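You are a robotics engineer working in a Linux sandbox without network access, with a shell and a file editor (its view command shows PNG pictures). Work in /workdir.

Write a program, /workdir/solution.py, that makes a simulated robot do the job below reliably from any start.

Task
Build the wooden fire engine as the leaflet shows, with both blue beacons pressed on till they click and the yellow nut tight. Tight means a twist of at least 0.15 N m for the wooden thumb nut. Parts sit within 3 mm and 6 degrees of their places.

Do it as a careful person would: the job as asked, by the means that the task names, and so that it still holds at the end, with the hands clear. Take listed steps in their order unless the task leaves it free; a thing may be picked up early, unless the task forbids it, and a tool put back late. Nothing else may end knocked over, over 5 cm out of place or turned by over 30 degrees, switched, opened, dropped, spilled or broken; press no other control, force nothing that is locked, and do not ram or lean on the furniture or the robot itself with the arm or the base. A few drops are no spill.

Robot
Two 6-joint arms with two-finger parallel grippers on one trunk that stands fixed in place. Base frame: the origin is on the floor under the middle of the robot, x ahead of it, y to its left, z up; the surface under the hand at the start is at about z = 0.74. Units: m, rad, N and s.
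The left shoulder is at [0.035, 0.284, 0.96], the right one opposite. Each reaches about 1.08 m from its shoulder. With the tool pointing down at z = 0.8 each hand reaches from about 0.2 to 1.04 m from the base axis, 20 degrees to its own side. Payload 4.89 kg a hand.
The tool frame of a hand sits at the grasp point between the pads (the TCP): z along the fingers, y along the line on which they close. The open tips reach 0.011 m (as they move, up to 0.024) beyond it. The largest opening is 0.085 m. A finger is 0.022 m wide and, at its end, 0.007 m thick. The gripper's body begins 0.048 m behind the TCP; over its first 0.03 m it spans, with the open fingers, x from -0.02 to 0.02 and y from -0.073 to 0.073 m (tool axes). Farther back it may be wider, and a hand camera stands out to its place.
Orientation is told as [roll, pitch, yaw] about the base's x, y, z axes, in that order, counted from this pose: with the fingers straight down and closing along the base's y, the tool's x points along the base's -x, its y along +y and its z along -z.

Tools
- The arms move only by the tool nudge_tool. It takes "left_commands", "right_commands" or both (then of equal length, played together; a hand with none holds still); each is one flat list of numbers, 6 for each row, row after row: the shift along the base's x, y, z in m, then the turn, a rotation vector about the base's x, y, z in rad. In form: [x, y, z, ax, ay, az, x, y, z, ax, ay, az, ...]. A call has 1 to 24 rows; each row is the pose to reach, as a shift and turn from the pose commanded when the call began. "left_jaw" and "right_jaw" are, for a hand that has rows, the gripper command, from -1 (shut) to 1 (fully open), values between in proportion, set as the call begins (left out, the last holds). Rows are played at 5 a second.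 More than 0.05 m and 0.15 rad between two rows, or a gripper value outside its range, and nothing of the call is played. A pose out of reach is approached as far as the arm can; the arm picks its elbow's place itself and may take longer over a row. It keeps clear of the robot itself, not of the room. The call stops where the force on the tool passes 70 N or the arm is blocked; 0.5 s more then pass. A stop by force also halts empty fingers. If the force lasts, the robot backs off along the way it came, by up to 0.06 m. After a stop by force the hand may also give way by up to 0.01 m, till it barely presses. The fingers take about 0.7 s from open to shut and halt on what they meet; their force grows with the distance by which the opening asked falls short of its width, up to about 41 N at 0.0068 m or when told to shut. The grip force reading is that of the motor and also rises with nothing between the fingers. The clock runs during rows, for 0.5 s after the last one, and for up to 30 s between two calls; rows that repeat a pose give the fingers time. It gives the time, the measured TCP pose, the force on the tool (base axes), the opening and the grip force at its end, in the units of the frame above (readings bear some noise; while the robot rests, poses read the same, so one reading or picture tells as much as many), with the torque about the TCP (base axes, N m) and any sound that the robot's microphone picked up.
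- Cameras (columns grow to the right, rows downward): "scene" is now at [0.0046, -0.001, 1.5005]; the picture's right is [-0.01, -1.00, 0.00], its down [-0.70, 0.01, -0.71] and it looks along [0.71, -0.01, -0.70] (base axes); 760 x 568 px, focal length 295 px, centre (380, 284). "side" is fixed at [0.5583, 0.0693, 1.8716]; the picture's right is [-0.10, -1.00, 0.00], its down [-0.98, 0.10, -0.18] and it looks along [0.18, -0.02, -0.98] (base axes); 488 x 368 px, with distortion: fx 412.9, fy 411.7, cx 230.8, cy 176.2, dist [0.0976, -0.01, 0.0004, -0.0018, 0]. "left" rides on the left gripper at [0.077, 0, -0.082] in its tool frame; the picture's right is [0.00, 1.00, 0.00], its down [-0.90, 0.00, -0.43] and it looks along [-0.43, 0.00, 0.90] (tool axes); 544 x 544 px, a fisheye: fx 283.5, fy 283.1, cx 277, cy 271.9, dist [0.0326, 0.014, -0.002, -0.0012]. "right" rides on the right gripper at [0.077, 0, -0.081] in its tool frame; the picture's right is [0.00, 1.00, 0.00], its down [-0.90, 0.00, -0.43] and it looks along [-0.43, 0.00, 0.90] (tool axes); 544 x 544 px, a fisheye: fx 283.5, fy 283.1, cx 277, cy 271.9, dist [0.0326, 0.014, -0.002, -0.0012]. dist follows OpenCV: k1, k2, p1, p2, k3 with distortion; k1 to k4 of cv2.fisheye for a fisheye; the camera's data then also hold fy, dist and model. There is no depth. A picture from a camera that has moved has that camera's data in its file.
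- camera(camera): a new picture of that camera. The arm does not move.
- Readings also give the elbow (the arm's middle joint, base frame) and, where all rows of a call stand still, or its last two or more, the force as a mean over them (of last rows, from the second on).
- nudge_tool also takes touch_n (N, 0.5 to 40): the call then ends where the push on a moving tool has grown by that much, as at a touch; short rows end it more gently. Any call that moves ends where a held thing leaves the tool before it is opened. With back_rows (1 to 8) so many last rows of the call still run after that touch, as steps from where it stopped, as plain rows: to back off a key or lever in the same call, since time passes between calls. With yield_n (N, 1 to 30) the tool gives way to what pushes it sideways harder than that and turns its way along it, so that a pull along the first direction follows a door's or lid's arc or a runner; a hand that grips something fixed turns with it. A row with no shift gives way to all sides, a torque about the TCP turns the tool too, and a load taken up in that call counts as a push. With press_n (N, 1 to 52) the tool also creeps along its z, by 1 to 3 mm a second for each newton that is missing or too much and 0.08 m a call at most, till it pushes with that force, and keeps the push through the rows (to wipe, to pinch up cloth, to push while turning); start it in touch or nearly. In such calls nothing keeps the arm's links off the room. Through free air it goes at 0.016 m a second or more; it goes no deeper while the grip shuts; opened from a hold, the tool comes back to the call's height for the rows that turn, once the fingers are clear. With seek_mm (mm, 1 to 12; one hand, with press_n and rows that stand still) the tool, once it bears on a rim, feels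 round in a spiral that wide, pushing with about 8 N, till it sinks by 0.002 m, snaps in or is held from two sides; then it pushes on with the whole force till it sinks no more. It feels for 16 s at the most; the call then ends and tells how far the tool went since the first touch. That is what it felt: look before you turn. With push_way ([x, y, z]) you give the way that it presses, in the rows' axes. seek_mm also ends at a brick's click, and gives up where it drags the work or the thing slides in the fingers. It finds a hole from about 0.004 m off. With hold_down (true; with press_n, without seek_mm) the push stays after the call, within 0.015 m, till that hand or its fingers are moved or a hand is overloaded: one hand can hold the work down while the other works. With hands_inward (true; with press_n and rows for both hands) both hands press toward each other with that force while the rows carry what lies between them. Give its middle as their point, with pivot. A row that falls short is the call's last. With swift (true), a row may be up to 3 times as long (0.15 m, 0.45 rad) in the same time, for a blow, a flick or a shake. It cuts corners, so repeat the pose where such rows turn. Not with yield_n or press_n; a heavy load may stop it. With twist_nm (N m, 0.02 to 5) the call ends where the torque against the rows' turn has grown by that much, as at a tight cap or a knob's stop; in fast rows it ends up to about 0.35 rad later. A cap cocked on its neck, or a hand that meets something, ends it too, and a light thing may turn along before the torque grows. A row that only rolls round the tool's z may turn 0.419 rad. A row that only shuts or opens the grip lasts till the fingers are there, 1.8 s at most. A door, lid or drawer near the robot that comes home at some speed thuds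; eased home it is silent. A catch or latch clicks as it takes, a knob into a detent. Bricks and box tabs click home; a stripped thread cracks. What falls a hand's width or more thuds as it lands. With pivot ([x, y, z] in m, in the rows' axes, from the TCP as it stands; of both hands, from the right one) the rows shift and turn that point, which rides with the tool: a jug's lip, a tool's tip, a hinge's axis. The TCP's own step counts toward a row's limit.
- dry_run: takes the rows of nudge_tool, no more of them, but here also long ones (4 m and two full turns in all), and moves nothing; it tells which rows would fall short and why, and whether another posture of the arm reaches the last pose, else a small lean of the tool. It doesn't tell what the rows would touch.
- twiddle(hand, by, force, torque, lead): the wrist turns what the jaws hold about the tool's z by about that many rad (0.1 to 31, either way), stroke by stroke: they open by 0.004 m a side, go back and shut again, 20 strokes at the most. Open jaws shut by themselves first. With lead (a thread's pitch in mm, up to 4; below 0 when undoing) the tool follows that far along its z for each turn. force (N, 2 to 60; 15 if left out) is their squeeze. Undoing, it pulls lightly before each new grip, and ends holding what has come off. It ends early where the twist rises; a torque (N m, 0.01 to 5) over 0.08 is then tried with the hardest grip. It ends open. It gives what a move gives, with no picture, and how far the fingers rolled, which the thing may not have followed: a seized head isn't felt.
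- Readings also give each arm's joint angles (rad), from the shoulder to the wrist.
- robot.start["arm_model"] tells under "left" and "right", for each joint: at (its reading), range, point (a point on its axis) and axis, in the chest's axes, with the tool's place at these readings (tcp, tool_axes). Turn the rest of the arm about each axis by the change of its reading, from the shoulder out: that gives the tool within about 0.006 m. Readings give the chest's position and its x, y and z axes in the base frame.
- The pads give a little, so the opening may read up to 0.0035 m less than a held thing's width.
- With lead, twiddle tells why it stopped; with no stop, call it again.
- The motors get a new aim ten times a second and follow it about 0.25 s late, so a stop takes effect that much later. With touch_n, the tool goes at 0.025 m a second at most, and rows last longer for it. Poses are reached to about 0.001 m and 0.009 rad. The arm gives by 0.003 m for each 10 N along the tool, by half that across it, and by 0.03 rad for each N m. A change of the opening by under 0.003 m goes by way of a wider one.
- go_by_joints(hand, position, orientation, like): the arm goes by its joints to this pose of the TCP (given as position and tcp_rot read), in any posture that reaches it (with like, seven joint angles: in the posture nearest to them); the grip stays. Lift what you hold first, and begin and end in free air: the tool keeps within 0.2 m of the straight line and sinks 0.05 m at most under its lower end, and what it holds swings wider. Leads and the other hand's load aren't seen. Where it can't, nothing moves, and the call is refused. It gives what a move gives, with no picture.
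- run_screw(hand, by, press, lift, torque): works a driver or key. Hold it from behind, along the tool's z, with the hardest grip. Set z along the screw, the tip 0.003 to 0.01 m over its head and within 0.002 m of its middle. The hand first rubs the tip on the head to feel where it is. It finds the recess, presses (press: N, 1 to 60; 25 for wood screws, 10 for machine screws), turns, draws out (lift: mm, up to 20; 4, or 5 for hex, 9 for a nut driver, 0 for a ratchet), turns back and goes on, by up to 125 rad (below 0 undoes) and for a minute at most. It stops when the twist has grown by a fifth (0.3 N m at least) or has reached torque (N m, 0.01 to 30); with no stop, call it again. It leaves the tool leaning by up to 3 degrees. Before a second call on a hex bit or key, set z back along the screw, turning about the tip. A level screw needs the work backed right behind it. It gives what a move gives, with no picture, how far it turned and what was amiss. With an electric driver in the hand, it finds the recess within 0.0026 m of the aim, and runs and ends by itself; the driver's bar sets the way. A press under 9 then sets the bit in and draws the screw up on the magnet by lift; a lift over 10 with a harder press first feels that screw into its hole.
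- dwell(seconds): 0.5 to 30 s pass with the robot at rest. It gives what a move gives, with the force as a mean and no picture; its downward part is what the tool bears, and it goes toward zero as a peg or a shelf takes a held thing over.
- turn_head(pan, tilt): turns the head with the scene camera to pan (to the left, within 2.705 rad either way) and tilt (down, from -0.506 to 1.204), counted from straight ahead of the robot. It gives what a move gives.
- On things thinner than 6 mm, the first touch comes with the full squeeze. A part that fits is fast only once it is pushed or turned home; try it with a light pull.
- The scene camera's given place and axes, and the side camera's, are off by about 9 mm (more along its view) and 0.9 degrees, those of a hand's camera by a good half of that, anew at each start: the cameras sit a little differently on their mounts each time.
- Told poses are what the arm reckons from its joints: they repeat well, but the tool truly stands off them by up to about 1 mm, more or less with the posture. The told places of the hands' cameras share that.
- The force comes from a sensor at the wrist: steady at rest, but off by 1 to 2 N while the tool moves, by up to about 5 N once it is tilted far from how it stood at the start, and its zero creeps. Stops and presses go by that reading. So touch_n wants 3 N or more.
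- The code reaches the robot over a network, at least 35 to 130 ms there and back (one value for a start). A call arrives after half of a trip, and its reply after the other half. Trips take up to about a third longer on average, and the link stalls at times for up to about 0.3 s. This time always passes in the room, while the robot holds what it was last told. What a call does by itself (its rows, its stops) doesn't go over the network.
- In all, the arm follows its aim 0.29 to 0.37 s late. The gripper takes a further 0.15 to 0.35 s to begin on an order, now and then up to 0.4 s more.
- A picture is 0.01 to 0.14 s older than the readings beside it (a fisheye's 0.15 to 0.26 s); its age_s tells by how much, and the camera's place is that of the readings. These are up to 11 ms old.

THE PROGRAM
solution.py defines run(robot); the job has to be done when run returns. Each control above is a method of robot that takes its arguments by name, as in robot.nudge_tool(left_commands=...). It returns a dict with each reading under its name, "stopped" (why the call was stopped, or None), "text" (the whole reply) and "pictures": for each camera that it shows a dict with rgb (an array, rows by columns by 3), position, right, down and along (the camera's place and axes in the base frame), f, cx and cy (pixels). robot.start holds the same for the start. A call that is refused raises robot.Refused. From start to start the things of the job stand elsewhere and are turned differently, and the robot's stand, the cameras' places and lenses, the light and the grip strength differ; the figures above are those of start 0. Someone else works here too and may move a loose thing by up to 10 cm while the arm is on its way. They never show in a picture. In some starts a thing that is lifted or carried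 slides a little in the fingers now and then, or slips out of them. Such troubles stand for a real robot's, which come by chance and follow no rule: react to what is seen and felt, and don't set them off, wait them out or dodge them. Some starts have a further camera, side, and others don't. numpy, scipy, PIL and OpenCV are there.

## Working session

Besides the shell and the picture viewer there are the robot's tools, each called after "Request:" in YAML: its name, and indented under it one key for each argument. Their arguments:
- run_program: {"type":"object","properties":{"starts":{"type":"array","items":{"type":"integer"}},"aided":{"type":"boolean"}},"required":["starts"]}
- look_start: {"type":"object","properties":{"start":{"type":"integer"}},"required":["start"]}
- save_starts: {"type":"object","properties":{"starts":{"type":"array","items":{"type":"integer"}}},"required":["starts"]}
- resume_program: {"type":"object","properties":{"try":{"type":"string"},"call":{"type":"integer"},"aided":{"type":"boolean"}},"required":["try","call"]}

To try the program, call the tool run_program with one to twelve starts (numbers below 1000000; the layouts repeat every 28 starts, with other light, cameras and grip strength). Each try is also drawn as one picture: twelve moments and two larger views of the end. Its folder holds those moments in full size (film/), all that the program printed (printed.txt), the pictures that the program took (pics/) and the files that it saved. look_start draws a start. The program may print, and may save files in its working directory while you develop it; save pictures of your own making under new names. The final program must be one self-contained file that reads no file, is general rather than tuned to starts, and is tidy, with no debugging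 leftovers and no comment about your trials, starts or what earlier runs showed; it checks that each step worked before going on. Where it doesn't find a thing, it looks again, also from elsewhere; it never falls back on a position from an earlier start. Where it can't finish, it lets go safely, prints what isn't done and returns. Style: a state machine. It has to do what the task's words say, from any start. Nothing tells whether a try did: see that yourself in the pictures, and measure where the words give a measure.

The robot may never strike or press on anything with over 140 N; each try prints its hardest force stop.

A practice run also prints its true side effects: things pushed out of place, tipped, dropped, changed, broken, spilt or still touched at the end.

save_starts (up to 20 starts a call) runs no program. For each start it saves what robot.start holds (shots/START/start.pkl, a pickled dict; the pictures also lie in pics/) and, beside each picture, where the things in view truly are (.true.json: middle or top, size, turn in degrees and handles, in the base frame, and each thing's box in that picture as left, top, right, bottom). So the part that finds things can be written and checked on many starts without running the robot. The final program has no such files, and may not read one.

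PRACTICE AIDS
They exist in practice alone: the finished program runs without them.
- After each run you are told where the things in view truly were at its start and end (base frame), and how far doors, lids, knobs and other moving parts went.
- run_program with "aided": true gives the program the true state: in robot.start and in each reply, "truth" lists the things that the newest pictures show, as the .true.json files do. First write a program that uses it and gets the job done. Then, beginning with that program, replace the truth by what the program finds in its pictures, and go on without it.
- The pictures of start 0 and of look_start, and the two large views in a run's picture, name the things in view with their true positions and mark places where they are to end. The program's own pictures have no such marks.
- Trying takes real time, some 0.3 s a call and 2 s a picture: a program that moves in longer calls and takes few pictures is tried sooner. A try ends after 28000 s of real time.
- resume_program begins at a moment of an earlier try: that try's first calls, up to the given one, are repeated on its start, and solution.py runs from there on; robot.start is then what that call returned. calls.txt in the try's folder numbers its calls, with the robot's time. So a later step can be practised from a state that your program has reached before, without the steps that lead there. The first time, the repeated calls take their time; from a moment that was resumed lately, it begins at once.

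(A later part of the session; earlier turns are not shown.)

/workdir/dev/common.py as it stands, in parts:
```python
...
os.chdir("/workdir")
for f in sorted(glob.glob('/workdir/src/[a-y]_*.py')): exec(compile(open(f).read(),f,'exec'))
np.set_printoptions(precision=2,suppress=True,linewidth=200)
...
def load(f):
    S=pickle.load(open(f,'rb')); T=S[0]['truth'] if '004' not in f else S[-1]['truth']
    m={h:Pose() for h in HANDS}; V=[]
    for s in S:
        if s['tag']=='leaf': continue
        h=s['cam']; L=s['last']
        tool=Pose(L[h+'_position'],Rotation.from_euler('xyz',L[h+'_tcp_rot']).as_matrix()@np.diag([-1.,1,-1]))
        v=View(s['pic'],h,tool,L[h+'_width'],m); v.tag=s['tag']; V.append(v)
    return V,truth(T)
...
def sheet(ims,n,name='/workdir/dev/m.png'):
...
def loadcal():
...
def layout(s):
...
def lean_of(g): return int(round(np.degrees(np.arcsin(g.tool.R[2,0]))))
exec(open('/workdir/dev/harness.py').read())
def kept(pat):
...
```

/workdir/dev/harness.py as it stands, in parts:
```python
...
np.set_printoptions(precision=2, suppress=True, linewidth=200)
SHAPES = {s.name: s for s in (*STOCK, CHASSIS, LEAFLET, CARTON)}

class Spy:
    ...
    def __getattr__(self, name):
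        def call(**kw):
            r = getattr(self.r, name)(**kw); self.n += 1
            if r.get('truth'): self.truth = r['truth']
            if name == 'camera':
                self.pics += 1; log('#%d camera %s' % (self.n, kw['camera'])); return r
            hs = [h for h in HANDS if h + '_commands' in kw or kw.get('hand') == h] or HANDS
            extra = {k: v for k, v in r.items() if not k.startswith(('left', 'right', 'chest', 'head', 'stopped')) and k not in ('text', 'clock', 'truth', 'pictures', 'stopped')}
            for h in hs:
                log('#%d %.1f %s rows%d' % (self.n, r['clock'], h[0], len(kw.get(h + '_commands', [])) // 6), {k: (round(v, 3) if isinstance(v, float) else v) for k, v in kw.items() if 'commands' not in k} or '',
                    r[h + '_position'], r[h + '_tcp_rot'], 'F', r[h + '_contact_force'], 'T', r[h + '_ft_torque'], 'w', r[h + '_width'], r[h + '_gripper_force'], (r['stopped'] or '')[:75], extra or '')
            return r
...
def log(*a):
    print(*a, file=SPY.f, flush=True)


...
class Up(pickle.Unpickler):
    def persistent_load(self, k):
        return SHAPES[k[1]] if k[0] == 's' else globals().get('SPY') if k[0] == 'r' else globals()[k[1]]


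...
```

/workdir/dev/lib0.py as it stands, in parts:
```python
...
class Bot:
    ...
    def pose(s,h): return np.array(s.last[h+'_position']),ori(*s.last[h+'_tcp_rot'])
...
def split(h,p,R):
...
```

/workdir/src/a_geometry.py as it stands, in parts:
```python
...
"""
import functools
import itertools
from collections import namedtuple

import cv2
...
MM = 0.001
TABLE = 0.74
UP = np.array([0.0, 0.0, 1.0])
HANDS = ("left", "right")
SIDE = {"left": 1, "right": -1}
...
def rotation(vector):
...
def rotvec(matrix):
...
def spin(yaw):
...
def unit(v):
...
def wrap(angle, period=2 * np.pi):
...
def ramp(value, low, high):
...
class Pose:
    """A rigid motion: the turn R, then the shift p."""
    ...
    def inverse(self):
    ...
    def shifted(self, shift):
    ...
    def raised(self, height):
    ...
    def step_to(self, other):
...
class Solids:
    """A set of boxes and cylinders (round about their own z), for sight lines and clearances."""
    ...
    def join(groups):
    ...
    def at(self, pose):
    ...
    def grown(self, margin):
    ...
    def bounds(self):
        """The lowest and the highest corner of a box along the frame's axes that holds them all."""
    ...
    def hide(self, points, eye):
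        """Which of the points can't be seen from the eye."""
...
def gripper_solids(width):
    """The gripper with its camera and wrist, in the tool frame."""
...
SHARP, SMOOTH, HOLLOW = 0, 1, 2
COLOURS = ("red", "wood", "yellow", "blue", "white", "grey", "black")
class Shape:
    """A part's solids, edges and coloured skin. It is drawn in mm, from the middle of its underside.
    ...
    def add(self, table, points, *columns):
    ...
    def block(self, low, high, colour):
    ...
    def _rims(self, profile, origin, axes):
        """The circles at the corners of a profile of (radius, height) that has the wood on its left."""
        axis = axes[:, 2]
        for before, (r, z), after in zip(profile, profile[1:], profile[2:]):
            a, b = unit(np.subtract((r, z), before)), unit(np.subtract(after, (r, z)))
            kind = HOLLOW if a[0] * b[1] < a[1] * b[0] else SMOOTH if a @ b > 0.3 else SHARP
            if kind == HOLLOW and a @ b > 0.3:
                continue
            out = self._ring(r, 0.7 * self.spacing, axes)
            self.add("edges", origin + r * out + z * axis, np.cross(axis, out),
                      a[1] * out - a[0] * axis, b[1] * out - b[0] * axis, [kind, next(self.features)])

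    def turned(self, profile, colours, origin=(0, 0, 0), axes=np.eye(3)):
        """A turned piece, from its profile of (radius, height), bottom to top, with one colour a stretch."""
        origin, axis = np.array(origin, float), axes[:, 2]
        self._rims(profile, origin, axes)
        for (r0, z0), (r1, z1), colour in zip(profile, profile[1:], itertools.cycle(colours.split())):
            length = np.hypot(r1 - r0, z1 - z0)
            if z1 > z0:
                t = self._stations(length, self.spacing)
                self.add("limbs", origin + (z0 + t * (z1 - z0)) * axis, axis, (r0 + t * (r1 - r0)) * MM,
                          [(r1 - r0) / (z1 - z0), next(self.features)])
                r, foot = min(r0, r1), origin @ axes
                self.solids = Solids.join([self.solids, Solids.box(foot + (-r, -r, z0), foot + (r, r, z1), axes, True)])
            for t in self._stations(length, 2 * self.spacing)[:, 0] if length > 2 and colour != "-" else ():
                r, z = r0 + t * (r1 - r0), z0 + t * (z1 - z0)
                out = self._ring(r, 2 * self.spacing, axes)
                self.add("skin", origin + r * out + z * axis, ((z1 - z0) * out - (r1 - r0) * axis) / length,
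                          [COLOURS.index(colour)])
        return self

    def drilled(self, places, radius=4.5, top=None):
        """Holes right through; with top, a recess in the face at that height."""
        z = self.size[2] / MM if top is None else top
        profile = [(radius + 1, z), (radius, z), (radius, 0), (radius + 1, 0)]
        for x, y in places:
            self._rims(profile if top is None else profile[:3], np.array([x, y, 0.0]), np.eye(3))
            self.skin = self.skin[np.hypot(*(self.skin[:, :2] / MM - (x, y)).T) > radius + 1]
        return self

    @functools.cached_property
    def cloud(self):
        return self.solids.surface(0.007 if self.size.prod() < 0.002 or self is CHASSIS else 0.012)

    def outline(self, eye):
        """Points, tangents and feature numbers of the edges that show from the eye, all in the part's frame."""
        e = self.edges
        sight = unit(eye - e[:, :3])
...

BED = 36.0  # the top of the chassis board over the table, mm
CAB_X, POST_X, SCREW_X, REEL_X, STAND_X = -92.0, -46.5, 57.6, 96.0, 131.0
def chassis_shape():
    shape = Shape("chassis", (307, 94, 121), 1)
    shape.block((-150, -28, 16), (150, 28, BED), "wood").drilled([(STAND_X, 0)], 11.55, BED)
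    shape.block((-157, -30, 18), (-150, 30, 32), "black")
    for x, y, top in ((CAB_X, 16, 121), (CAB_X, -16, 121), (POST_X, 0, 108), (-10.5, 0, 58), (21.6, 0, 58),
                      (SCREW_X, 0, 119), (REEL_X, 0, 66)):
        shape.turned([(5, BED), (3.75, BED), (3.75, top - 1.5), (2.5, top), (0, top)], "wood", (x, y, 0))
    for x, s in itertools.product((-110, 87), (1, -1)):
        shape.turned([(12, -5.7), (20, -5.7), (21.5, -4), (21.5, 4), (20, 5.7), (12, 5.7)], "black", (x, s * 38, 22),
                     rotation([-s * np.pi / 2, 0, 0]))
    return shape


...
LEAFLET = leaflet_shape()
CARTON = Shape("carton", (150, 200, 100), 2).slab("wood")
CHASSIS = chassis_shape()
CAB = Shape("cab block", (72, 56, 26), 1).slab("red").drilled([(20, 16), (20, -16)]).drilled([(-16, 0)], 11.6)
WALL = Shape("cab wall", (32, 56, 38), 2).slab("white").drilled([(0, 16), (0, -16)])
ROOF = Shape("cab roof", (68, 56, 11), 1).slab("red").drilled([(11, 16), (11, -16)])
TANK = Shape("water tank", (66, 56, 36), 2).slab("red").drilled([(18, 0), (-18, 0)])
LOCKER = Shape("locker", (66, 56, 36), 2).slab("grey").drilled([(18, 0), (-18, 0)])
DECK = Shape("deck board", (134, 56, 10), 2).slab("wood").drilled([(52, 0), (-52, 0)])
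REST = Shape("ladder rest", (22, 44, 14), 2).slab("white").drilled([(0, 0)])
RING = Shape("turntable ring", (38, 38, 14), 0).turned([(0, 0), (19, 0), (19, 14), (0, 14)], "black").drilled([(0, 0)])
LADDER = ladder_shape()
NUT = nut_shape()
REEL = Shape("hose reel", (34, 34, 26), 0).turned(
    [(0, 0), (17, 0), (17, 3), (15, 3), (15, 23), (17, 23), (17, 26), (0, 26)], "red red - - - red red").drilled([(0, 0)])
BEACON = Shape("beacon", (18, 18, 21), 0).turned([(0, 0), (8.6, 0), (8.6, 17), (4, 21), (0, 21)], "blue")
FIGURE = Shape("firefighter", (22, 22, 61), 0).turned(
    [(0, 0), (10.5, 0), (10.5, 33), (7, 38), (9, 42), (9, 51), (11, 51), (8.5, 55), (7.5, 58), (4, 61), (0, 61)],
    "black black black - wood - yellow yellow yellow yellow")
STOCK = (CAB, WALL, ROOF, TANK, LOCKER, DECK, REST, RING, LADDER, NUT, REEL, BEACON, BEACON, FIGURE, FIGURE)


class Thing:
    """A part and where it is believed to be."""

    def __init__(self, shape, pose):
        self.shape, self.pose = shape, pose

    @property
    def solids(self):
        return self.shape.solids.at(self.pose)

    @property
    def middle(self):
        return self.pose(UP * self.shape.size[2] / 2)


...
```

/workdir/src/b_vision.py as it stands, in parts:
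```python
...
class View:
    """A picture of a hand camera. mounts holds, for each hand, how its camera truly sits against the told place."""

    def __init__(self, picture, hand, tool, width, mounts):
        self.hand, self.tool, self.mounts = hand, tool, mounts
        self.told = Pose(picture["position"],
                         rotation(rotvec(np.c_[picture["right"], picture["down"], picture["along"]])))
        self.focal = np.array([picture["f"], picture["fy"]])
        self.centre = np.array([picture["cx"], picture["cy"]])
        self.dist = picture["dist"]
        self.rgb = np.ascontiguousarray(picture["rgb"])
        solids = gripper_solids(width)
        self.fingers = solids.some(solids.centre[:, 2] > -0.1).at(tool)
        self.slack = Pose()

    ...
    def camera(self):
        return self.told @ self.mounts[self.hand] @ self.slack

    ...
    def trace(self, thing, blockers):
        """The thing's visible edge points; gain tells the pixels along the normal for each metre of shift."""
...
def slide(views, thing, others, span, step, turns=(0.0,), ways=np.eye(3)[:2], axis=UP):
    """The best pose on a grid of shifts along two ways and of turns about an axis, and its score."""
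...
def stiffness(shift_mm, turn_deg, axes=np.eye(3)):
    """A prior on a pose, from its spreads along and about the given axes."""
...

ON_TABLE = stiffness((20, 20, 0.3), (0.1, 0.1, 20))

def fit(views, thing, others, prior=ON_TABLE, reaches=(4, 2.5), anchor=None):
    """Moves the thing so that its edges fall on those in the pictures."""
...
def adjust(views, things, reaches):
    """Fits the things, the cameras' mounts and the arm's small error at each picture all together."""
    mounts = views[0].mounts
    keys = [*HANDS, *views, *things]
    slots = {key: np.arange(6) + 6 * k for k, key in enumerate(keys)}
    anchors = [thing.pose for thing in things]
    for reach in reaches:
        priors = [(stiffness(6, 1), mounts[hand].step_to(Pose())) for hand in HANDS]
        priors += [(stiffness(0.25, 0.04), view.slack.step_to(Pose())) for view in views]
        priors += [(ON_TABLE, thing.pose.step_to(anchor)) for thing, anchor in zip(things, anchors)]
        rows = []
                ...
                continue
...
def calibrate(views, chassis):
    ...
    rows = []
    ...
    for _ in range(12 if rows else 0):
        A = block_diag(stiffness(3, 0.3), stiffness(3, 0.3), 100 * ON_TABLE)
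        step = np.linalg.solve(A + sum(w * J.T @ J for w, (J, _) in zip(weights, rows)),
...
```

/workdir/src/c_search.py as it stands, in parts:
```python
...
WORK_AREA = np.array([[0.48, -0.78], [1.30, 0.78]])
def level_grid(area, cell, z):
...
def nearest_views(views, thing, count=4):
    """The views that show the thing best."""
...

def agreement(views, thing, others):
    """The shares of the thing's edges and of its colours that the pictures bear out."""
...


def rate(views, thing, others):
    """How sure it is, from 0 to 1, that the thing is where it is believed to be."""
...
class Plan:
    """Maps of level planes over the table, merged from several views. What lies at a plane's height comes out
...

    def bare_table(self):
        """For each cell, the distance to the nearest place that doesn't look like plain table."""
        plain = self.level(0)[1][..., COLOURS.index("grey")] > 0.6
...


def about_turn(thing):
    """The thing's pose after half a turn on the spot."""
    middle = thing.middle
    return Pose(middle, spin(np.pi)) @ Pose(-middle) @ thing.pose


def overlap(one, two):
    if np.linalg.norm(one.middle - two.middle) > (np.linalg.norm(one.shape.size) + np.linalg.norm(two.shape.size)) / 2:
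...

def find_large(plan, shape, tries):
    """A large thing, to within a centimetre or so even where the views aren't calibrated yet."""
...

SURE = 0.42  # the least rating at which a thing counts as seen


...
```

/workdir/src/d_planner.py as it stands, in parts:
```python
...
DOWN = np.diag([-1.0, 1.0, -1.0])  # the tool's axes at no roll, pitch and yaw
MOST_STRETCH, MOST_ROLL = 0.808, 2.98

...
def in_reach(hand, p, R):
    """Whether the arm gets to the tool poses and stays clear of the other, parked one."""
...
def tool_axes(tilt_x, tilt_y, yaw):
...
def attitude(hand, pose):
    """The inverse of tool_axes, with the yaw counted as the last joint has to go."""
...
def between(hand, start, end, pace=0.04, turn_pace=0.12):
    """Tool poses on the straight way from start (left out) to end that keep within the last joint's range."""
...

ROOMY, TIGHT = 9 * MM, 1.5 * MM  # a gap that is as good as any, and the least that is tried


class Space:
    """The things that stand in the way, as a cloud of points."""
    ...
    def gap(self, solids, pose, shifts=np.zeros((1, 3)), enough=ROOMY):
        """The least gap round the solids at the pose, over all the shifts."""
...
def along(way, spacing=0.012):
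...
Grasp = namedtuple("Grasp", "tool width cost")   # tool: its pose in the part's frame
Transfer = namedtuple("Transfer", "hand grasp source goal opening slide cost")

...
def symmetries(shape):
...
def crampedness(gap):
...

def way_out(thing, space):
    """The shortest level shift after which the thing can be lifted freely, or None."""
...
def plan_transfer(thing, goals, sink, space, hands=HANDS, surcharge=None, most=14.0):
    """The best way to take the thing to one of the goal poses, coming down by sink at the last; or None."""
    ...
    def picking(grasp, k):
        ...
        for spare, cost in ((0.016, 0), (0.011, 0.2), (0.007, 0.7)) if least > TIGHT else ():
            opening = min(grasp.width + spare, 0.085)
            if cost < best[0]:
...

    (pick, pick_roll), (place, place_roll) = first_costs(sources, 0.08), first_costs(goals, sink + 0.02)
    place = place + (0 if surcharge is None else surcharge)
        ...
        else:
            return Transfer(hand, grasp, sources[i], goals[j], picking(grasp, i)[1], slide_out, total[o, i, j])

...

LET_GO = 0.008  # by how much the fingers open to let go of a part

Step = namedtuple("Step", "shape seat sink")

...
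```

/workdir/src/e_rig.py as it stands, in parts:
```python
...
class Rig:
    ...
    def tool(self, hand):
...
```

```bash
cd /workdir && export OMP_NUM_THREADS=1 && cat > dev/t.py <<'E'
from common import *
for n,(f,V,T) in enumerate(loadcal()):
    if n==0 or n>5: continue
    print(f)
    rel={}
    for h in HANDS:
        vs=[v for v in V if v.hand==h]
        A=np.vstack([np.c_[v.tool.R,np.eye(3)] for v in vs]); b=np.concatenate([v.told.p-v.tool.p for v in vs])*1000
        x=np.linalg.lstsq(A,b,rcond=None)[0]; r=(A@x-b).reshape(-1,3)
        print('  ',h,x,r.std(0),np.std([rotvec((v.tool.inverse()@v.told).R)*1000 for v in vs],0))
        rel[h]=Pose(np.mean([(v.tool.inverse()@v.told).p for v in vs],0),(vs[0].tool.inverse()@vs[0].told).R)
    T0=load(f)[1]
    for mode in (0,1):
        if mode:
            for v in V: v.told=v.tool@rel[v.hand]
            for v in V: v.slack=Pose()
        adjust(V,T,(4,2.5,2))
        e=np.array([t.pose.p-u.pose.p for t,u in zip(T,T0)])*1000
        print('   mode',mode,'slack',np.std([Pose().step_to(v.slack)*1000 for v in V],0),'err',np.median(e,0),1.48*np.median(np.abs(e-np.median(e,0)),0))
E
python dev/t.py
```

```text
runs/006_start29/shots.pkl
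   left [ 76.83  -0.04 -81.88   1.07   0.28   0.37] [0.18 0.24 0.13] [2.69 1.08 1.16]
   right [ 76.78  -0.   -80.95   1.61   0.25   0.34] [0.13 0.17 0.21] [2.19 1.86 0.71]
   mode 0 slack [0.4  0.28 0.26 0.61 0.94 0.24] err [1.79 0.93 0.06] [0.37 0.58 0.53]
   mode 1 slack [0.39 0.3  0.2  0.66 0.95 0.55] err [ 0.13  0.17 -0.01] [0.39 0.54 0.39]
runs/006_start36/shots.pkl
   left [ 76.9   -0.11 -81.06   0.84   0.38   1.15] [0.13 0.1  0.2 ] [0.71 1.52 0.69]
   right [ 76.89   0.01 -81.44   1.73   0.63  -0.19] [0.13 0.15 0.19] [0.85 1.13 0.62]
   mode 0 slack [0.38 0.29 0.18 0.64 0.76 0.3 ] err [0.73 0.75 0.07] [0.55 0.79 0.28]
   mode 1 slack [0.36 0.23 0.14 0.48 0.76 0.41] err [-0.3   0.16  0.06] [0.29 0.81 0.22]
runs/006_start39/shots.pkl
   left [ 76.9    0.02 -81.19  -0.87  -0.21   0.82] [0.14 0.23 0.19] [0.72 0.76 0.73]
   right [ 76.82   0.04 -81.15  -1.59  -0.54   0.18] [0.15 0.14 0.2 ] [0.73 0.46 0.55]
   mode 0 slack [0.28 0.27 0.25 0.42 0.42 0.4 ] err [-1.49  0.23 -0.07] [0.63 1.02 0.21]
   mode 1 slack [0.25 0.19 0.21 0.42 0.51 0.47] err [-0.21  0.44 -0.1 ] [0.53 0.99 0.21]
runs/006_start40/shots.pkl
   left [ 76.94   0.1  -81.87  -0.52  -0.8    0.27] [0.23 0.15 0.18] [1.05 0.54 0.46]
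   right [ 76.93  -0.03 -81.25  -1.22  -1.42   0.06] [0.09 0.16 0.19] [0.84 1.08 0.47]
   mode 0 slack [0.29 0.34 0.21 0.66 0.54 0.42] err [-1.04 -0.39 -0.03] [0.6  1.24 0.2 ]
   mode 1 slack [0.26 0.22 0.18 0.55 0.62 0.38] err [ 0.04  0.93 -0.01] [0.61 1.01 0.25]
runs/006_start41/shots.pkl
   left [ 76.89  -0.05 -81.41  -0.33  -1.02   0.67] [0.16 0.13 0.18] [2.08 1.06 0.67]
   right [ 76.81   0.12 -80.12  -1.07  -1.83   1.18] [0.12 0.14 0.21] [1.73 0.96 0.62]
   mode 0 slack [0.16 0.12 0.16 0.35 0.46 0.37] err [-0.39 -1.25 -0.07] [0.64 0.76 0.27]
   mode 1 slack [0.26 0.19 0.2  0.69 0.74 0.47] err [-0.22 -0.28 -0.08] [0.32 0.68 0.32]
```

```bash
cd /workdir && mkdir -p old && cp -r src old/src1 && cp dev/common.py old/ && python - <<'E'
import re
def sub(f,a,b):
    s=open(f).read(); assert s.count(a)==1,(f,a,s.count(a)); open(f,'w').write(s.replace(a,b))
A,B,C,D='src/a_geometry.py','src/b_vision.py','src/c_search.py','src/d_planner.py'
sub(A,'''import functools
import itertools
from collections import namedtuple
''','''import enum
import functools
import itertools
from collections import Counter, namedtuple
''')
sub(A,'''            self.add("edges", origin + r * out + z * axis, np.cross(axis, out),
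                      a[1]''','''            self.add("edges", origin + r * out + z * axis, np.cross(axis, out),
                     a[1]''')
sub(A,'''                          [(r1 - r0) / (z1 - z0), next''','''                         [(r1 - r0) / (z1 - z0), next''')
sub(A,'''                          [COLOURS.index(colour)])
        return self
''','''                         [COLOURS.index(colour)])
        return self

    def dowel(self, x, y, top, foot):
        self._rims([(4, foot), (4, top - 1.2), (3, top - 1.1)], np.array([x, y, 0.0]), np.eye(3))
        return self.turned([(4, foot), (4, top - 1.2)], "wood", (x, y, 0)).turned(
            [(4, top - 1.2), (2.8, top), (0, top)], "wood", (x, y, 0))

    def include(self, other, shift):
        """Takes in another shape at a shift in m."""
        self.solids = Solids.join([self.solids, other.solids.at(Pose(shift))])
        for table in ("edges", "limbs", "skin"):
            rows = getattr(other, table).copy()
            rows[:, :3] += shift
            if table != "skin":
                rows[:, -1] += 1000 * next(self.features)
            setattr(self, table, np.vstack([getattr(self, table), rows]))
        return self
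''')
sub(A,"0.007 if self.size.prod() < 0.002 or self is CHASSIS else 0.012","0.007 if self.size.min() < 0.1 else 0.012")
s=open(A).read()
a=s.index('BED = 36.0'); b=s.index('    for x, s in itertools.product((-110, 87)')
s=s[:a]+'''# Places on the chassis in mm: x to its rear, y across, and the height over the table.
BED = 36
CAB_DOWELS = (-92, 16, 121), (-92, -16, 121)
POST, TANK_PEG, LOCKER_PEG = (-46.6, 0, 108), (-10.5, 0, 58), (21.6, 0, 58)
SCREW, REEL_PEG = (57.6, 0, 119), (96, 0, 66)
DRIVER_SEAT, REAR_STAND = (-128, 0, 62), (131, 0, BED)


def chassis_shape():
    shape = Shape("chassis", (307, 94, 121), 1)
    shape.block((-150, -28, 16), (150, 28, BED), "wood").drilled([REAR_STAND[:2]], 11.55, BED)
    shape.block((-157, -30, 18), (-150, 30, 32), "black")
    for tip in (*CAB_DOWELS, POST, TANK_PEG, LOCKER_PEG, SCREW, REEL_PEG):
        shape.dowel(*tip, BED)
'''+s[b:]
a=s.index('STOCK = ('); b=s.index('class Thing:')
s=s[:a]+'''

class Step:
    """A step of the leaflet: a part, its seat on the chassis, and the tips of its dowels or the rim of its recess."""

    def __init__(self, shape, seat, tips):
        self.shape, self.seat, self.tips = shape, Pose(np.array(seat) * MM), np.array(tips) * MM
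        self.entries = self.tips[:, 2] - self.seat.p[2]  # the heights over the seat at which it meets them
        self.guides = Shape("guides", (24, 24, 24), 1)
        for x, y, top in tips:
            if shape is FIGURE:
                self.guides.drilled([(x, y)], 11.6, top)
            else:
                self.guides.dowel(x, y, top, max(seat[2], top - 25))


STEPS = (Step(CAB, (-112, 0, BED), CAB_DOWELS),
         Step(FIGURE, (-128, 0, BED), [DRIVER_SEAT]),
         Step(WALL, (-92, 0, 62), CAB_DOWELS),
         Step(ROOF, (-103, 0, 100), CAB_DOWELS),
         Step(BEACON, (-92, 16, 111), CAB_DOWELS[:1]),
         Step(BEACON, (-92, -16, 111), CAB_DOWELS[1:]),
         Step(TANK, (-28.6, 0, BED), [POST, TANK_PEG]),
         Step(LOCKER, (39.6, 0, BED), [SCREW, LOCKER_PEG]),
         Step(DECK, (5.5, 0, 72), [SCREW, POST]),
         Step(REST, (-46.6, 0, 82), [POST]),
         Step(RING, (57.6, 0, 82), [SCREW]),
         Step(LADDER, (5.5, 0, 96), [SCREW, POST]),
         Step(NUT, (57.6, 0, 108), [SCREW]),
         Step(REEL, (96, 0, BED), [REEL_PEG]),
         Step(FIGURE, (131, 0, 28), [REAR_STAND]))


@functools.lru_cache(maxsize=None)
def engine_shape(count):
    """The chassis with the parts of so many steps on it."""
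    shape = Shape(f"engine after {count} steps", CHASSIS.size / MM, 1).include(CHASSIS, 0 * UP)
    for step in STEPS[:count]:
        shape.include(step.shape, step.seat.p)
    return shape


'''+s[b:]
open(A,'w').write(s)

sub(B,'''    """A picture of a hand camera. mounts holds, for each hand, how its camera truly sits against the told place."""''',
'''    """A picture of a hand camera. mounts holds, for each hand, the camera's pose in the tool frame."""''')
sub(B,'''        self.told = Pose(picture["position"],
                         rotation(rotvec(np.c_[picture["right"], picture["down"], picture["along"]])))
''','')
sub(B,"return self.told @ self.mounts","return self.tool @ self.mounts")
sub(B,'''    anchors = [thing.pose for thing in things]
''','''    told, anchors = dict(mounts), [thing.pose for thing in things]
''')
sub(B,"mounts[hand].step_to(Pose())) for hand in HANDS]","(told[hand].inverse() @ mounts[hand]).step_to(Pose())) for hand in HANDS]")
s=open(C).read(); a=s.index('\n    def bare_table'); b=s.index('\n\ndef about_turn'); open(C,'w').write(s[:a]+s[b:])
s=open(D).read(); a=s.index('\n\nLET_GO = 0.008'); open(D,'w').write(s[:a])
E
cat > src/e_rig.py <<'E'


# ------------------------------------------------------------------------------------------------- the robot

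class Rig:
    """The robot's controls and readings, in terms of poses."""

    def __init__(self, robot):
        self.robot, self.state = robot, robot.start
        self.sounds = ""
        self.told_mounts = {}
        for hand in HANDS:
            picture = robot.start["pictures"].get(hand) or robot.camera(camera=hand)["pictures"][hand]
            axes = rotation(rotvec(np.c_[picture["right"], picture["down"], picture["along"]]))
            self.told_mounts[hand] = self.tool(hand).inverse() @ Pose(picture["position"], axes)
        self.mounts = dict(self.told_mounts)

    def tool(self, hand):
        turn = Rotation.from_euler("xyz", self.state[hand + "_tcp_rot"]).as_matrix()
        return Pose(self.state[hand + "_position"], turn @ DOWN)

    def width(self, hand):
        return self.state[hand + "_width"]

    def force(self, hand):
        return np.array(self.state.get(hand + "_mean force", self.state[hand + "_contact_force"]))

    def torque(self, hand):
        return np.array(self.state[hand + "_ft_torque"])

    def play(self, hand, poses, width=None, **options):
        """Runs through the tool poses, and returns why it stopped short or None."""
        if width is not None:
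            options[hand + "_jaw"] = float(np.clip(2 * width / WIDEST - 1, -1, 1))
        for k in range(0, len(poses), 24):
            rows = np.array([self.tool(hand).step_to(pose) for pose in poses[k:k + 24]])
            rows[:, :3] = rows[:, :3].round(3)  # the arm takes its aim in whole mm
            self.state = self.robot.nudge_tool(**{hand + "_commands": rows.ravel().tolist()}, **options)
            self.sounds += str(self.state.get("heard") or "")
            if self.state["stopped"]:
                break
        return self.state["stopped"]

    def move(self, hand, pose, pace=0.04, rest=0, **options):
        """Goes straight to the pose, by pace a row, and rests there for some rows."""
        return self.play(hand, between(hand, self.tool(hand), pose, pace) + [pose] * rest, **options)

    def stay(self, hand, rows, **options):
        return self.play(hand, [self.tool(hand)] * rows, **options)

    def look(self, hand):
        picture = self.robot.camera(camera=hand)["pictures"][hand]
        return View(picture, hand, self.tool(hand), self.width(hand), self.mounts)
E
grep -h heard runs/0*/log.txt | cut -c1-250 | head -4
```

```text
#138 279.2 l rows6 {'touch_n': 4} [0.8796, 0.1181, 0.8779] [0.0, 0.169, -2.365] F [0.2, 0.1, 1.0] T [-0.03, 0.04, 0.01] w 0.0179 23.9 stopped in row 6 (left hand): the force on the tool changed by as much as w {'heard': 'snap'}
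#147 295.2 l rows4 {'left_jaw': -0.388} [0.8806, 0.1168, 0.8758] [0.004, 0.171, -2.365] F [0.2, 1.0, 0.3] T [-0.14, 0.02, 0.0] w 0.0257 0.1  {'heard': 'pop'}
#164 321.8 l rows7 {'touch_n': 4} [0.8474, 0.1172, 0.8788] [-0.005, 0.174, -2.616] F [-1.2, 0.3, -0.4] T [0.01, 0.03, 0.03] w 0.0175 23.6 stopped in row 6 (left hand): the force on the tool changed by as much as w {'heard': 'snap'}
#139 281.4 l rows6 {'press_n': 3, 'push_way': [0, 0, -1]} [0.8797, 0.118, 0.8782] [0.0, 0.169, -2.367] F [0.1, 0.7, 1.8] T [-0.07, 0.05, 0.01] w 0.0179 23.8  {'heard': 'snap'}
```

```bash
cd /workdir && cat > dev/ed.py <<'E'
import glob
def path(k): return glob.glob('/workdir/src/%s_*.py'%k)[0] if len(k)==1 else '/workdir/'+k
def sub(k,a,b):
    s=open(path(k)).read(); assert s.count(a)==1,(k,a,s.count(a)); open(path(k),'w').write(s.replace(a,b))
def span(k,a,b,new):
    """replace from the start of a up to (not including) b"""
    s=open(path(k)).read(); assert s.count(a)==1,(k,a,s.count(a)); i=s.index(a); j=s.index(b,i+1) if b else len(s); open(path(k),'w').write(s[:i]+new+s[j:])
E
cd dev && python - <<'E'
from ed import *
span('a','    def dowel(','    def include(','''    def dowel(self, x, y, top, foot):
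        self.turned([(5, foot), (4, foot), (4, top - 1.2), (2.8, top), (0, top)], "wood", (x, y, 0))
        self.edges[np.isclose(self.edges[:, 2], (top - 1.2) * MM), 12] = SHARP  # the chamfer catches the light
        return self

''')
sub('a',"top, max(seat[2], top - 25))","top, seat[2])")
sub('a','''TABLE = 0.74
''','''TABLE = 0.74
WIDEST = 0.085  # the gripper's largest opening
''')
sub('d','''ROOMY, TIGHT = 9 * MM, 1.5 * MM  # a gap that is as good as any, and the least that is tried
''','''ROOMY, TIGHT = 9 * MM, 1.5 * MM  # a gap that is as good as any, and the least that is tried
LET_GO = 8 * MM                  # by how much the fingers open to let go of a part
''')
sub('d','"hand grasp source goal opening slide cost"','"thing hand grasp source goal opening slide cost"')
sub('d','return Transfer(hand,','return Transfer(thing, hand,')
sub('d','min(grasp.width + spare, 0.085)','min(grasp.width + spare, WIDEST)')
span('d','''    @functools.lru_cache(maxsize=None)
    def placing(''','    (pick, pick_roll)','''    @functools.lru_cache(maxsize=None)
    def placing(grasp, k):
        return placing_cost(goals[k] @ grasp.tool, grasp.width, sink, space)

''')
sub('d','''def way_out(thing''','''def placing_cost(tool, width, sink, space):
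    """How cramped it is to come down by sink to the tool pose and to let go there."""
    body = gripper_solids(min(width + LET_GO, WIDEST))
    if space.gap(body, tool) < TIGHT or body.at(tool).bounds()[0][2] < TABLE + MM:
        return np.inf
    return crampedness(space.gap(body, tool.raised(4 * MM), along(UP * sink, 0.02)))


def way_out(thing''')
open(path('d'),'a').write('''

def laden(width, shape, held):
    """The gripper with a part in it, in the tool frame."""
    return Solids.join([gripper_solids(width), shape.solids.at(held)])


def lookout(hand, entry, body, tips, engine, space):
    """A tool pose near the entry pose from which the camera sees the tips past the gripper and its load."""
    probes = np.vstack([tips + spin(k * np.pi / 3) @ (0.008, 0, 0.001) for k in range(6)])
    across = unit(entry.R[:, 1] * (1, 1, 0))
    shifts = [back * np.cross(UP, across) * -1 + side * across + rise * UP for back, side, rise in itertools.product(
        (0, 0.02, 0.04, 0.06, 0.08), (0, -0.025, 0.025, -0.05, 0.05), (0.015, 0.04, 0.07))]

    def cost(shift):
        tool = entry.shifted(shift)
        blockers = Solids.join([body.at(tool).grown(2 * MM), engine.solids])
        return blockers.hide(probes, tool(EYE)).mean() + np.linalg.norm(shift) / 0.3

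    poses = (entry.shifted(shift) for shift in sorted(shifts, key=cost))
    return next((pose for pose in poses if in_reach(hand, pose.p, pose.R)
                 and space.gap(body, pose, along(UP * 0.04), 0.012) >= 0.012), entry.raised(0.012))


def outlooks(hand, point, body, space, count=4):
    """Tool poses that show a point on the table from several sides."""
    poses, yaws = [], []
    for lean, yaw in itertools.product((0, 0.35, 0.7), np.arange(-4, 4) * np.pi / 4):
        R = tool_axes(0, -lean, yaw)
        sight = R @ (-0.3, 0, 0.95)
        eye = point + sight * (0.19 + R[2] @ EYE) / sight[2]
        pose = Pose(eye - R @ EYE, R)
        if (all(abs(wrap(yaw - other)) > 1 for other in yaws) and in_reach(hand, pose.p, R)
                and space.gap(body, pose, along(UP * 0.1, 0.02), 0.02) >= 0.02):
            poses.append(pose)
            yaws.append(yaw)
    return sorted(poses[:count], key=lambda pose: attitude(hand, pose)[2])
''')
sub('d','back * np.cross(UP, across) * -1','back * np.cross(across, UP)')
sub('d','''MOST_STRETCH, MOST_ROLL =''','''EYE = np.array([0.077, 0, -0.082])  # the hand camera's rough place in the tool frame
MOST_STRETCH, MOST_ROLL =''')
sub('c','''def agreement(views''','''def plainly_shown(view, thing, others):
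    """Whether the view is near enough and open enough to tell if the thing is there."""
    if np.linalg.norm(view.camera.p - thing.middle) > 0.36:
        return False
    whole = len(thing.shape.outline(thing.pose.inverse()(view.camera.p))[0])
    return len(view.trace(thing, view.blockers(others, 3 * MM)).points) > min(0.6 * whole, 200)


def agreement(views''')
E
cd .. && git init -q 2>/dev/null; mv src/e_rig.py src/f_rig.py; cat > src/e_world.py <<'E'


# --------------------------------------------------------------------------------------- what is on the table

EASY = 3.5  # a transfer that costs no more than this is taken without a look for a better way


class World:
    """Where everything is believed to be, and what follows from that."""

    def __init__(self):
        self.built = 0        # how many of the steps are done
        self.engine = None    # the chassis with what is on it
        self.fixtures = []    # the leaflet and the carton
        self.loose = []       # the parts that lie on the table
        self.table = None     # the corners of a stretch that is known to be table

    def things(self, without=None):
        return [thing for thing in (self.engine, *self.fixtures, *self.loose) if thing and thing is not without]

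    def space(self, without=None):
        return Space(self.things(without))

    def missing(self, in_hand=None):
        """The shapes that are still needed and whose places aren't known."""
        known = Counter(thing.shape for thing in (*self.loose, in_hand) if thing)
        return list((Counter(step.shape for step in STEPS[self.built:]) - known).elements())

    def advance(self):
        self.built += 1
        self.engine.shape = engine_shape(self.built)

    def find_fixtures(self, views):
        behind = np.array([[self.engine.pose.p[0], WORK_AREA[0, 1]], WORK_AREA[1] + (0.06, 0)])
        plan = Plan(views, [self.engine], behind, 5 * MM)
        self.fixtures = [thing for thing in (find_large(plan, LEAFLET, 6), find_large(plan, CARTON, 8)) if thing]

    def track(self, views, thing):
        """Follows a thing that may have shifted a little on the table. False if the views don't show it there."""
        others, anchor = self.things(thing), settled(thing)
        trial = Thing(thing.shape, anchor)
        fit(views, trial, others)
        moved = Thing(thing.shape, slide(views, trial, others, 0.012, 0.0015, np.radians([-4, -2, 0, 2, 4]))[1])
        fit(views, moved, others, anchor=anchor)
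        ratings = [rate(views, trial, others), rate(views, moved, others) - 0.05]
        log("  track", thing.shape.name, np.round(ratings, 2), thing.pose.step_to(trial.pose) * 1000)  # DEV
        if max(ratings) < DOUBTFUL:
            return False
        thing.pose = (trial, moved)[np.argmax(ratings)].pose
        return True

    def gone(self, views, things):
        """Those of the things that the views ought to show and don't."""
        lost = []
        for thing in things:
            good = [view for view in nearest_views(views, thing) if plainly_shown(view, thing, self.things(thing))]
            if good and not self.track(good, thing):
                lost.append(thing)
        return lost

    def seats(self):
        """The poses in which the next step's part sits right."""
        step = STEPS[self.built]
        return [self.engine.pose @ step.seat @ turn for turn in symmetries(step.shape)]

    def spots(self, thing, near):
        """Upright poses for the thing on free stretches of the table, and a cost for each."""
        grid = level_grid(WORK_AREA, 0.02, TABLE).reshape(-1, 3)
        radius = np.linalg.norm(thing.shape.size[:2]) / 2
        inside = np.array([cv2.pointPolygonTest(self.table, tuple(point[:2] / MM), True) * MM for point in grid])
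        room = cKDTree(self.space(thing).points[:, :2]).query(grid[:, :2])[0] - radius
        cost = 3 * ramp(room, 0.07, 0.015) + np.linalg.norm(grid[:, :2] - near, axis=1) / 0.25
        cost[(room < 0.015) | (inside < radius - 0.01)] = np.inf
        count = 8 if thing.shape.turns in (1, 2) else 12
        poses, costs = [], []
        while len(poses) < 6 * count and np.isfinite(cost.min()):
            best = grid[cost.argmin()]
            poses += [Pose(best, spin(self.engine.pose.yaw + 2 * np.pi * k / count)) for k in range(count)]
            costs += [cost.min()] * count
            cost[np.linalg.norm(grid - best, axis=1) < 0.08] = np.inf
        return poses, np.array(costs)

    def handy(self):
        """A place between the robot and the engine, which both hands reach with ease."""
        return np.array([self.engine.pose.p[0] - 0.16, self.engine.pose.p[1] / 2])

    def to_seat(self, thing):
        return plan_transfer(thing, self.seats(), STEPS[self.built].entries.max(), self.space(thing))

    def detour(self, mover, part):
        """A transfer of the mover to a free spot after which the part gets to its seat more easily, with its cost."""
        home, best = mover.pose, (np.inf, None)
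        poses, costs = self.spots(mover, self.handy())
        for _ in range(4):
            job = plan_transfer(mover, poses, 0.04, self.space(mover), surcharge=costs)
            if job is None or best[0] < EASY:
                break
            mover.pose = job.goal
            onward = self.to_seat(part)
            further = onward.cost if onward else np.inf if mover is part else self.detour(part, part)[0] + 1
            mover.pose = home
            chosen = poses.index(job.goal)
            best = min(best, (max(job.cost - costs[chosen], further) + 1, job), key=lambda option: option[0])
            costs += [np.array_equal(pose.p, job.goal.p) + 2 * np.array_equal(pose.R, job.goal.R) for pose in poses]
        return best

    def next_job(self):
        """The transfer that serves the next step best and whether it ends on the engine; the former may be None."""
        parts = [thing for thing in self.loose if thing.shape is STEPS[self.built].shape]
        options = [(np.inf, None, False)] + [(job.cost, job, True) for job in map(self.to_seat, parts) if job]
        pairs = [(part, part) for part in parts]
        pairs += [(thing, part) for part in parts for thing in self.loose
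                  if thing is not part and Space([thing]).gap(part.shape.solids, part.pose, enough=0.05) < 0.05]
        for mover, part in pairs:
            if min(option[0] for option in options) > EASY:
                options.append((*self.detour(mover, part), False))
        return min(options, key=lambda option: option[0])[1:]
E
cd dev && python - <<'E'
from ed import *
sub('c','''SURE = 0.42  # the least rating at which a thing counts as seen
''','''SURE = 0.42      # the least rating at which a thing counts as found
DOUBTFUL = 0.25  # under this rating a thing counts as gone from where it was
''')
sub('c','''def overlap(one''','''def settled(thing):
    """The thing's pose put level and down on the table, on the side that it lies on."""
    axis = np.abs(thing.pose.R[2]).argmax()
    R = rotation(np.cross(thing.pose.R[:, axis] * np.sign(thing.pose.R[2, axis]), UP)) @ thing.pose.R
    height = 0 if R[2, 2] > 0.9 else -thing.shape.solids.at(Pose(R=R)).bounds()[0][2]
    return Pose([*thing.pose.p[:2], TABLE + height], R)


def overlap(one''')
sub('b','ON_TABLE = stiffness((20, 20, 0.3), (0.1, 0.1, 20))','ON_TABLE = stiffness((20, 20, 0.2), (0.04, 0.04, 5))')
sub('b','100 * ON_TABLE','30 * ON_TABLE')
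sub('dev/harness.py',"for s in (*STOCK, CHASSIS, LEAFLET, CARTON)}","for s in (*(st.shape for st in STEPS), CHASSIS, LEAFLET, CARTON)}\nSPY = None")
sub('dev/harness.py',"return SHAPES[k[1]] if k[0] == 's'","return (SHAPES.get(k[1]) or engine_shape(int(k[1].split()[2]))) if k[0] == 's'")
sub('dev/harness.py',"    print(*a, file=SPY.f, flush=True)","    if SPY: print(*a, file=SPY.f, flush=True)\n    elif os.environ.get('V'): print(*a)")
sub('dev/harness.py',"'F', r[h + '_contact_force'],","'M' if h + '_mean force' in r else 'F', r.get(h + '_mean force', r[h + '_contact_force']),")
sub('dev/common.py',"v=View(s['pic'],h,tool,L[h+'_width'],m);","""p=s['pic']
        if not m[h].p.any(): m[h]=tool.inverse()@Pose(p['position'],rotation(rotvec(np.c_[p['right'],p['down'],p['along']])))
        v=View(s['pic'],h,tool,L[h+'_width'],m);""")
E
cat > plan.py <<'E'
from common import *
for s in (map(int,sys.argv[1:]) if sys.argv[1:] else range(28)):
    w=World(); ch,w.loose,w.fixtures=layout(s); w.engine=Thing(engine_shape(0),ch.pose); out=[]; t0=time.time()
    w.table=cv2.convexHull((np.vstack([t.pose(t.shape.cloud) for t in w.loose+[ch]])[:,:2]/MM).astype(np.float32))
    n=0
    while w.built<15:
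        st=STEPS[w.built]; parts=[t for t in w.loose if t.shape is st.shape]
        if not parts: w.advance(); continue
        r,seat=w.next_job(); n+=1
        if r is None or n>5: out.append(st.shape.name[-4:]+':NONE'); w.loose.remove(parts[0]); w.advance(); n=0; continue
        if not seat or r.cost>3 or n>1: out.append('%s%s:%s%d/%.1f%s'%('' if seat else '>',r.thing.shape.name[-4:],r.hand[0],lean_of(r.grasp),r.cost,'S' if r.slide.any() else ''))
        if seat: w.loose.remove(r.thing); w.advance(); n=0
        else: r.thing.pose=r.goal
    print(s,'%.0fs'%(time.time()-t0),' '.join(out),flush=True)
E
export OMP_NUM_THREADS=1; (python plan.py $(seq 0 13) > /tmp/a &  python plan.py $(seq 14 27) > /tmp/b; wait; cat /tmp/a /tmp/b)
```

```text
0 8s >wall:l40/4.6 wall:l10/0.2 dder:r50/13.1S
1 5s >roof:r15/3.3S roof:l15/0.6
2 2s dder:NONE
3 3s 
4 3s >rest:l20/0.5 rest:l10/0.3 ring:NONE
5 6s dder:l40/5.6
6 11s >lock:l35/2.7 lock:r45/3.5 >hter:l30/1.2 hter:r10/0.0
7 2s nut:NONE
8 3s tank:r40/3.5 oard:r-25/3.5 >rest:l25/1.0 rest:l10/0.2
9 2s dder:NONE
10 5s >lock:l10/2.9 lock:l20/1.3 >reel:r10/2.7 reel:r15/0.2
11 8s >lock:l10/1.9 lock:r30/3.5 >roof:l-10/2.0 roof:r20/1.0 acon:l45/5.0 ring:NONE
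12 2s nut:r35/3.8
13 20s acon:NONE oard:NONE dder:r40/6.8 nut:NONE
14 16s >lock:l-15/4.2 lock:l40/3.5 >wall:l-25/3.0 wall:r15/0.2 roof:l40/3.1 rest:NONE ring:NONE
15 2s oard:NONE
16 2s >roof:l40/6.1 roof:l10/0.5
17 9s dder:r10/9.2S
18 1s roof:l10/3.1 >rest:l10/0.4 rest:r15/0.2
19 2s 
20 4s >wall:l45/4.1 wall:r10/0.4
21 2s acon:l30/3.2 nut:NONE
22 1s 
23 2s tank:r40/3.2
24 2s 
25 2s lock:NONE
26 1s 
27 7s dder:l20/9.0S nut:l40/4.1
```

```bash
cd /workdir && export OMP_NUM_THREADS=1 && cat > dev/t.py <<'E'
from common import *
ims=[]
for s,names in ((0,'ladder wall'),(2,'ladder'),(4,'ring'),(5,'ladder'),(7,'nut'),(9,'ladder'),(11,'ring beacon'),(13,'beacon board ladder nut'),(14,'block rest ring'),(15,'board'),(16,'roof'),(17,'ladder'),(20,'wall'),(21,'nut'),(25,'block'),(27,'ladder nut')):
    w=World(); ch,w.loose,w.fixtures=layout(s); w.engine=Thing(engine_shape(0),ch.pose)
    w.table=cv2.convexHull((np.vstack([t.pose(t.shape.cloud) for t in w.loose+[ch]])[:,:2]/MM).astype(np.float32))
    im=np.full((330,450,3),255,np.uint8); px=lambda p:((np.c_[-(p[:,1]-ch.pose.p[1]),-(p[:,0]-ch.pose.p[0])])*750+(225,200)).astype(int)
    out=[]
    for t in w.things():
        hot=t.shape.name.split()[-1] in names.split()
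        for u in px(t.pose(t.shape.cloud)): cv2.circle(im,tuple(u.tolist()),1,(255,0,0) if hot else (90,90,90),-1)
        if hot:
            P,c=w.spots(t,w.handy()); r=plan_transfer(t,P,.04,w.space(t),most=30)
            out.append('%s %s %s'%(t.shape.name,(ch.pose.inverse()(t.pose.p)*1000)[:2].round(),r and '%s%d/%.1f'%(r.hand[0],lean_of(r.grasp),r.cost)))
    print(s,ch.pose.p[:2],out); cv2.putText(im,str(s),(5,25),0,1,(0,0,255),2); cv2.rectangle(im,(0,0),(449,329),(0,0,0)); ims.append(im)
sheet(ims,4)
E
python dev/t.py
```

```text
0 [ 0.83 -0.01] ['cab wall [-14. 166.] l40/2.9', 'ladder [-69. -80.] None']
2 [ 0.86 -0.12] ['ladder [ -7. 104.] None']
4 [0.87 0.04] ['turntable ring [44. 88.] r25/0.7']
5 [ 0.86 -0.12] ['ladder [-90. -96.] l10/0.6']
7 [0.86 0.03] ['nut [-17.  75.] l30/4.7']
9 [0.86 0.08] ['ladder [100.  88.] None']
11 [ 0.89 -0.13] ['turntable ring [-62. -51.] l10/3.7', 'beacon [-165.   62.] l35/3.6', 'beacon [-149. -206.] l10/0.0']
13 [ 0.86 -0.02] ['deck board [68. 78.] None', 'ladder [ -7. -95.] None', 'beacon [-114.  -56.] None', 'beacon [-178.  -82.] r10/0.0', 'nut [-62.  81.] None']
14 [ 0.87 -0.14] ['cab block [-243.   45.] l-15/1.6', 'ladder rest [169. -14.] None', 'turntable ring [-119.  114.] r30/0.9']
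15 [0.86 0.03] ['deck board [176. 103.] None']
16 [0.86 0.03] ['cab roof [  9. 121.] l40/4.5']
17 [0.83 0.03] ['ladder [120. -64.] l5/9.3']
20 [ 0.86 -0.12] ['cab wall [-277.  189.] l45/3.3']
21 [ 0.86 -0.12] ['nut [43. 93.] r15/0.0']
25 [ 0.86 -0.07] ['cab block [-78. 110.] None']
27 [ 0.81 -0.04] ['ladder [-77.  71.] l15/8.6', 'nut [-241.  355.] l40/4.0']
```

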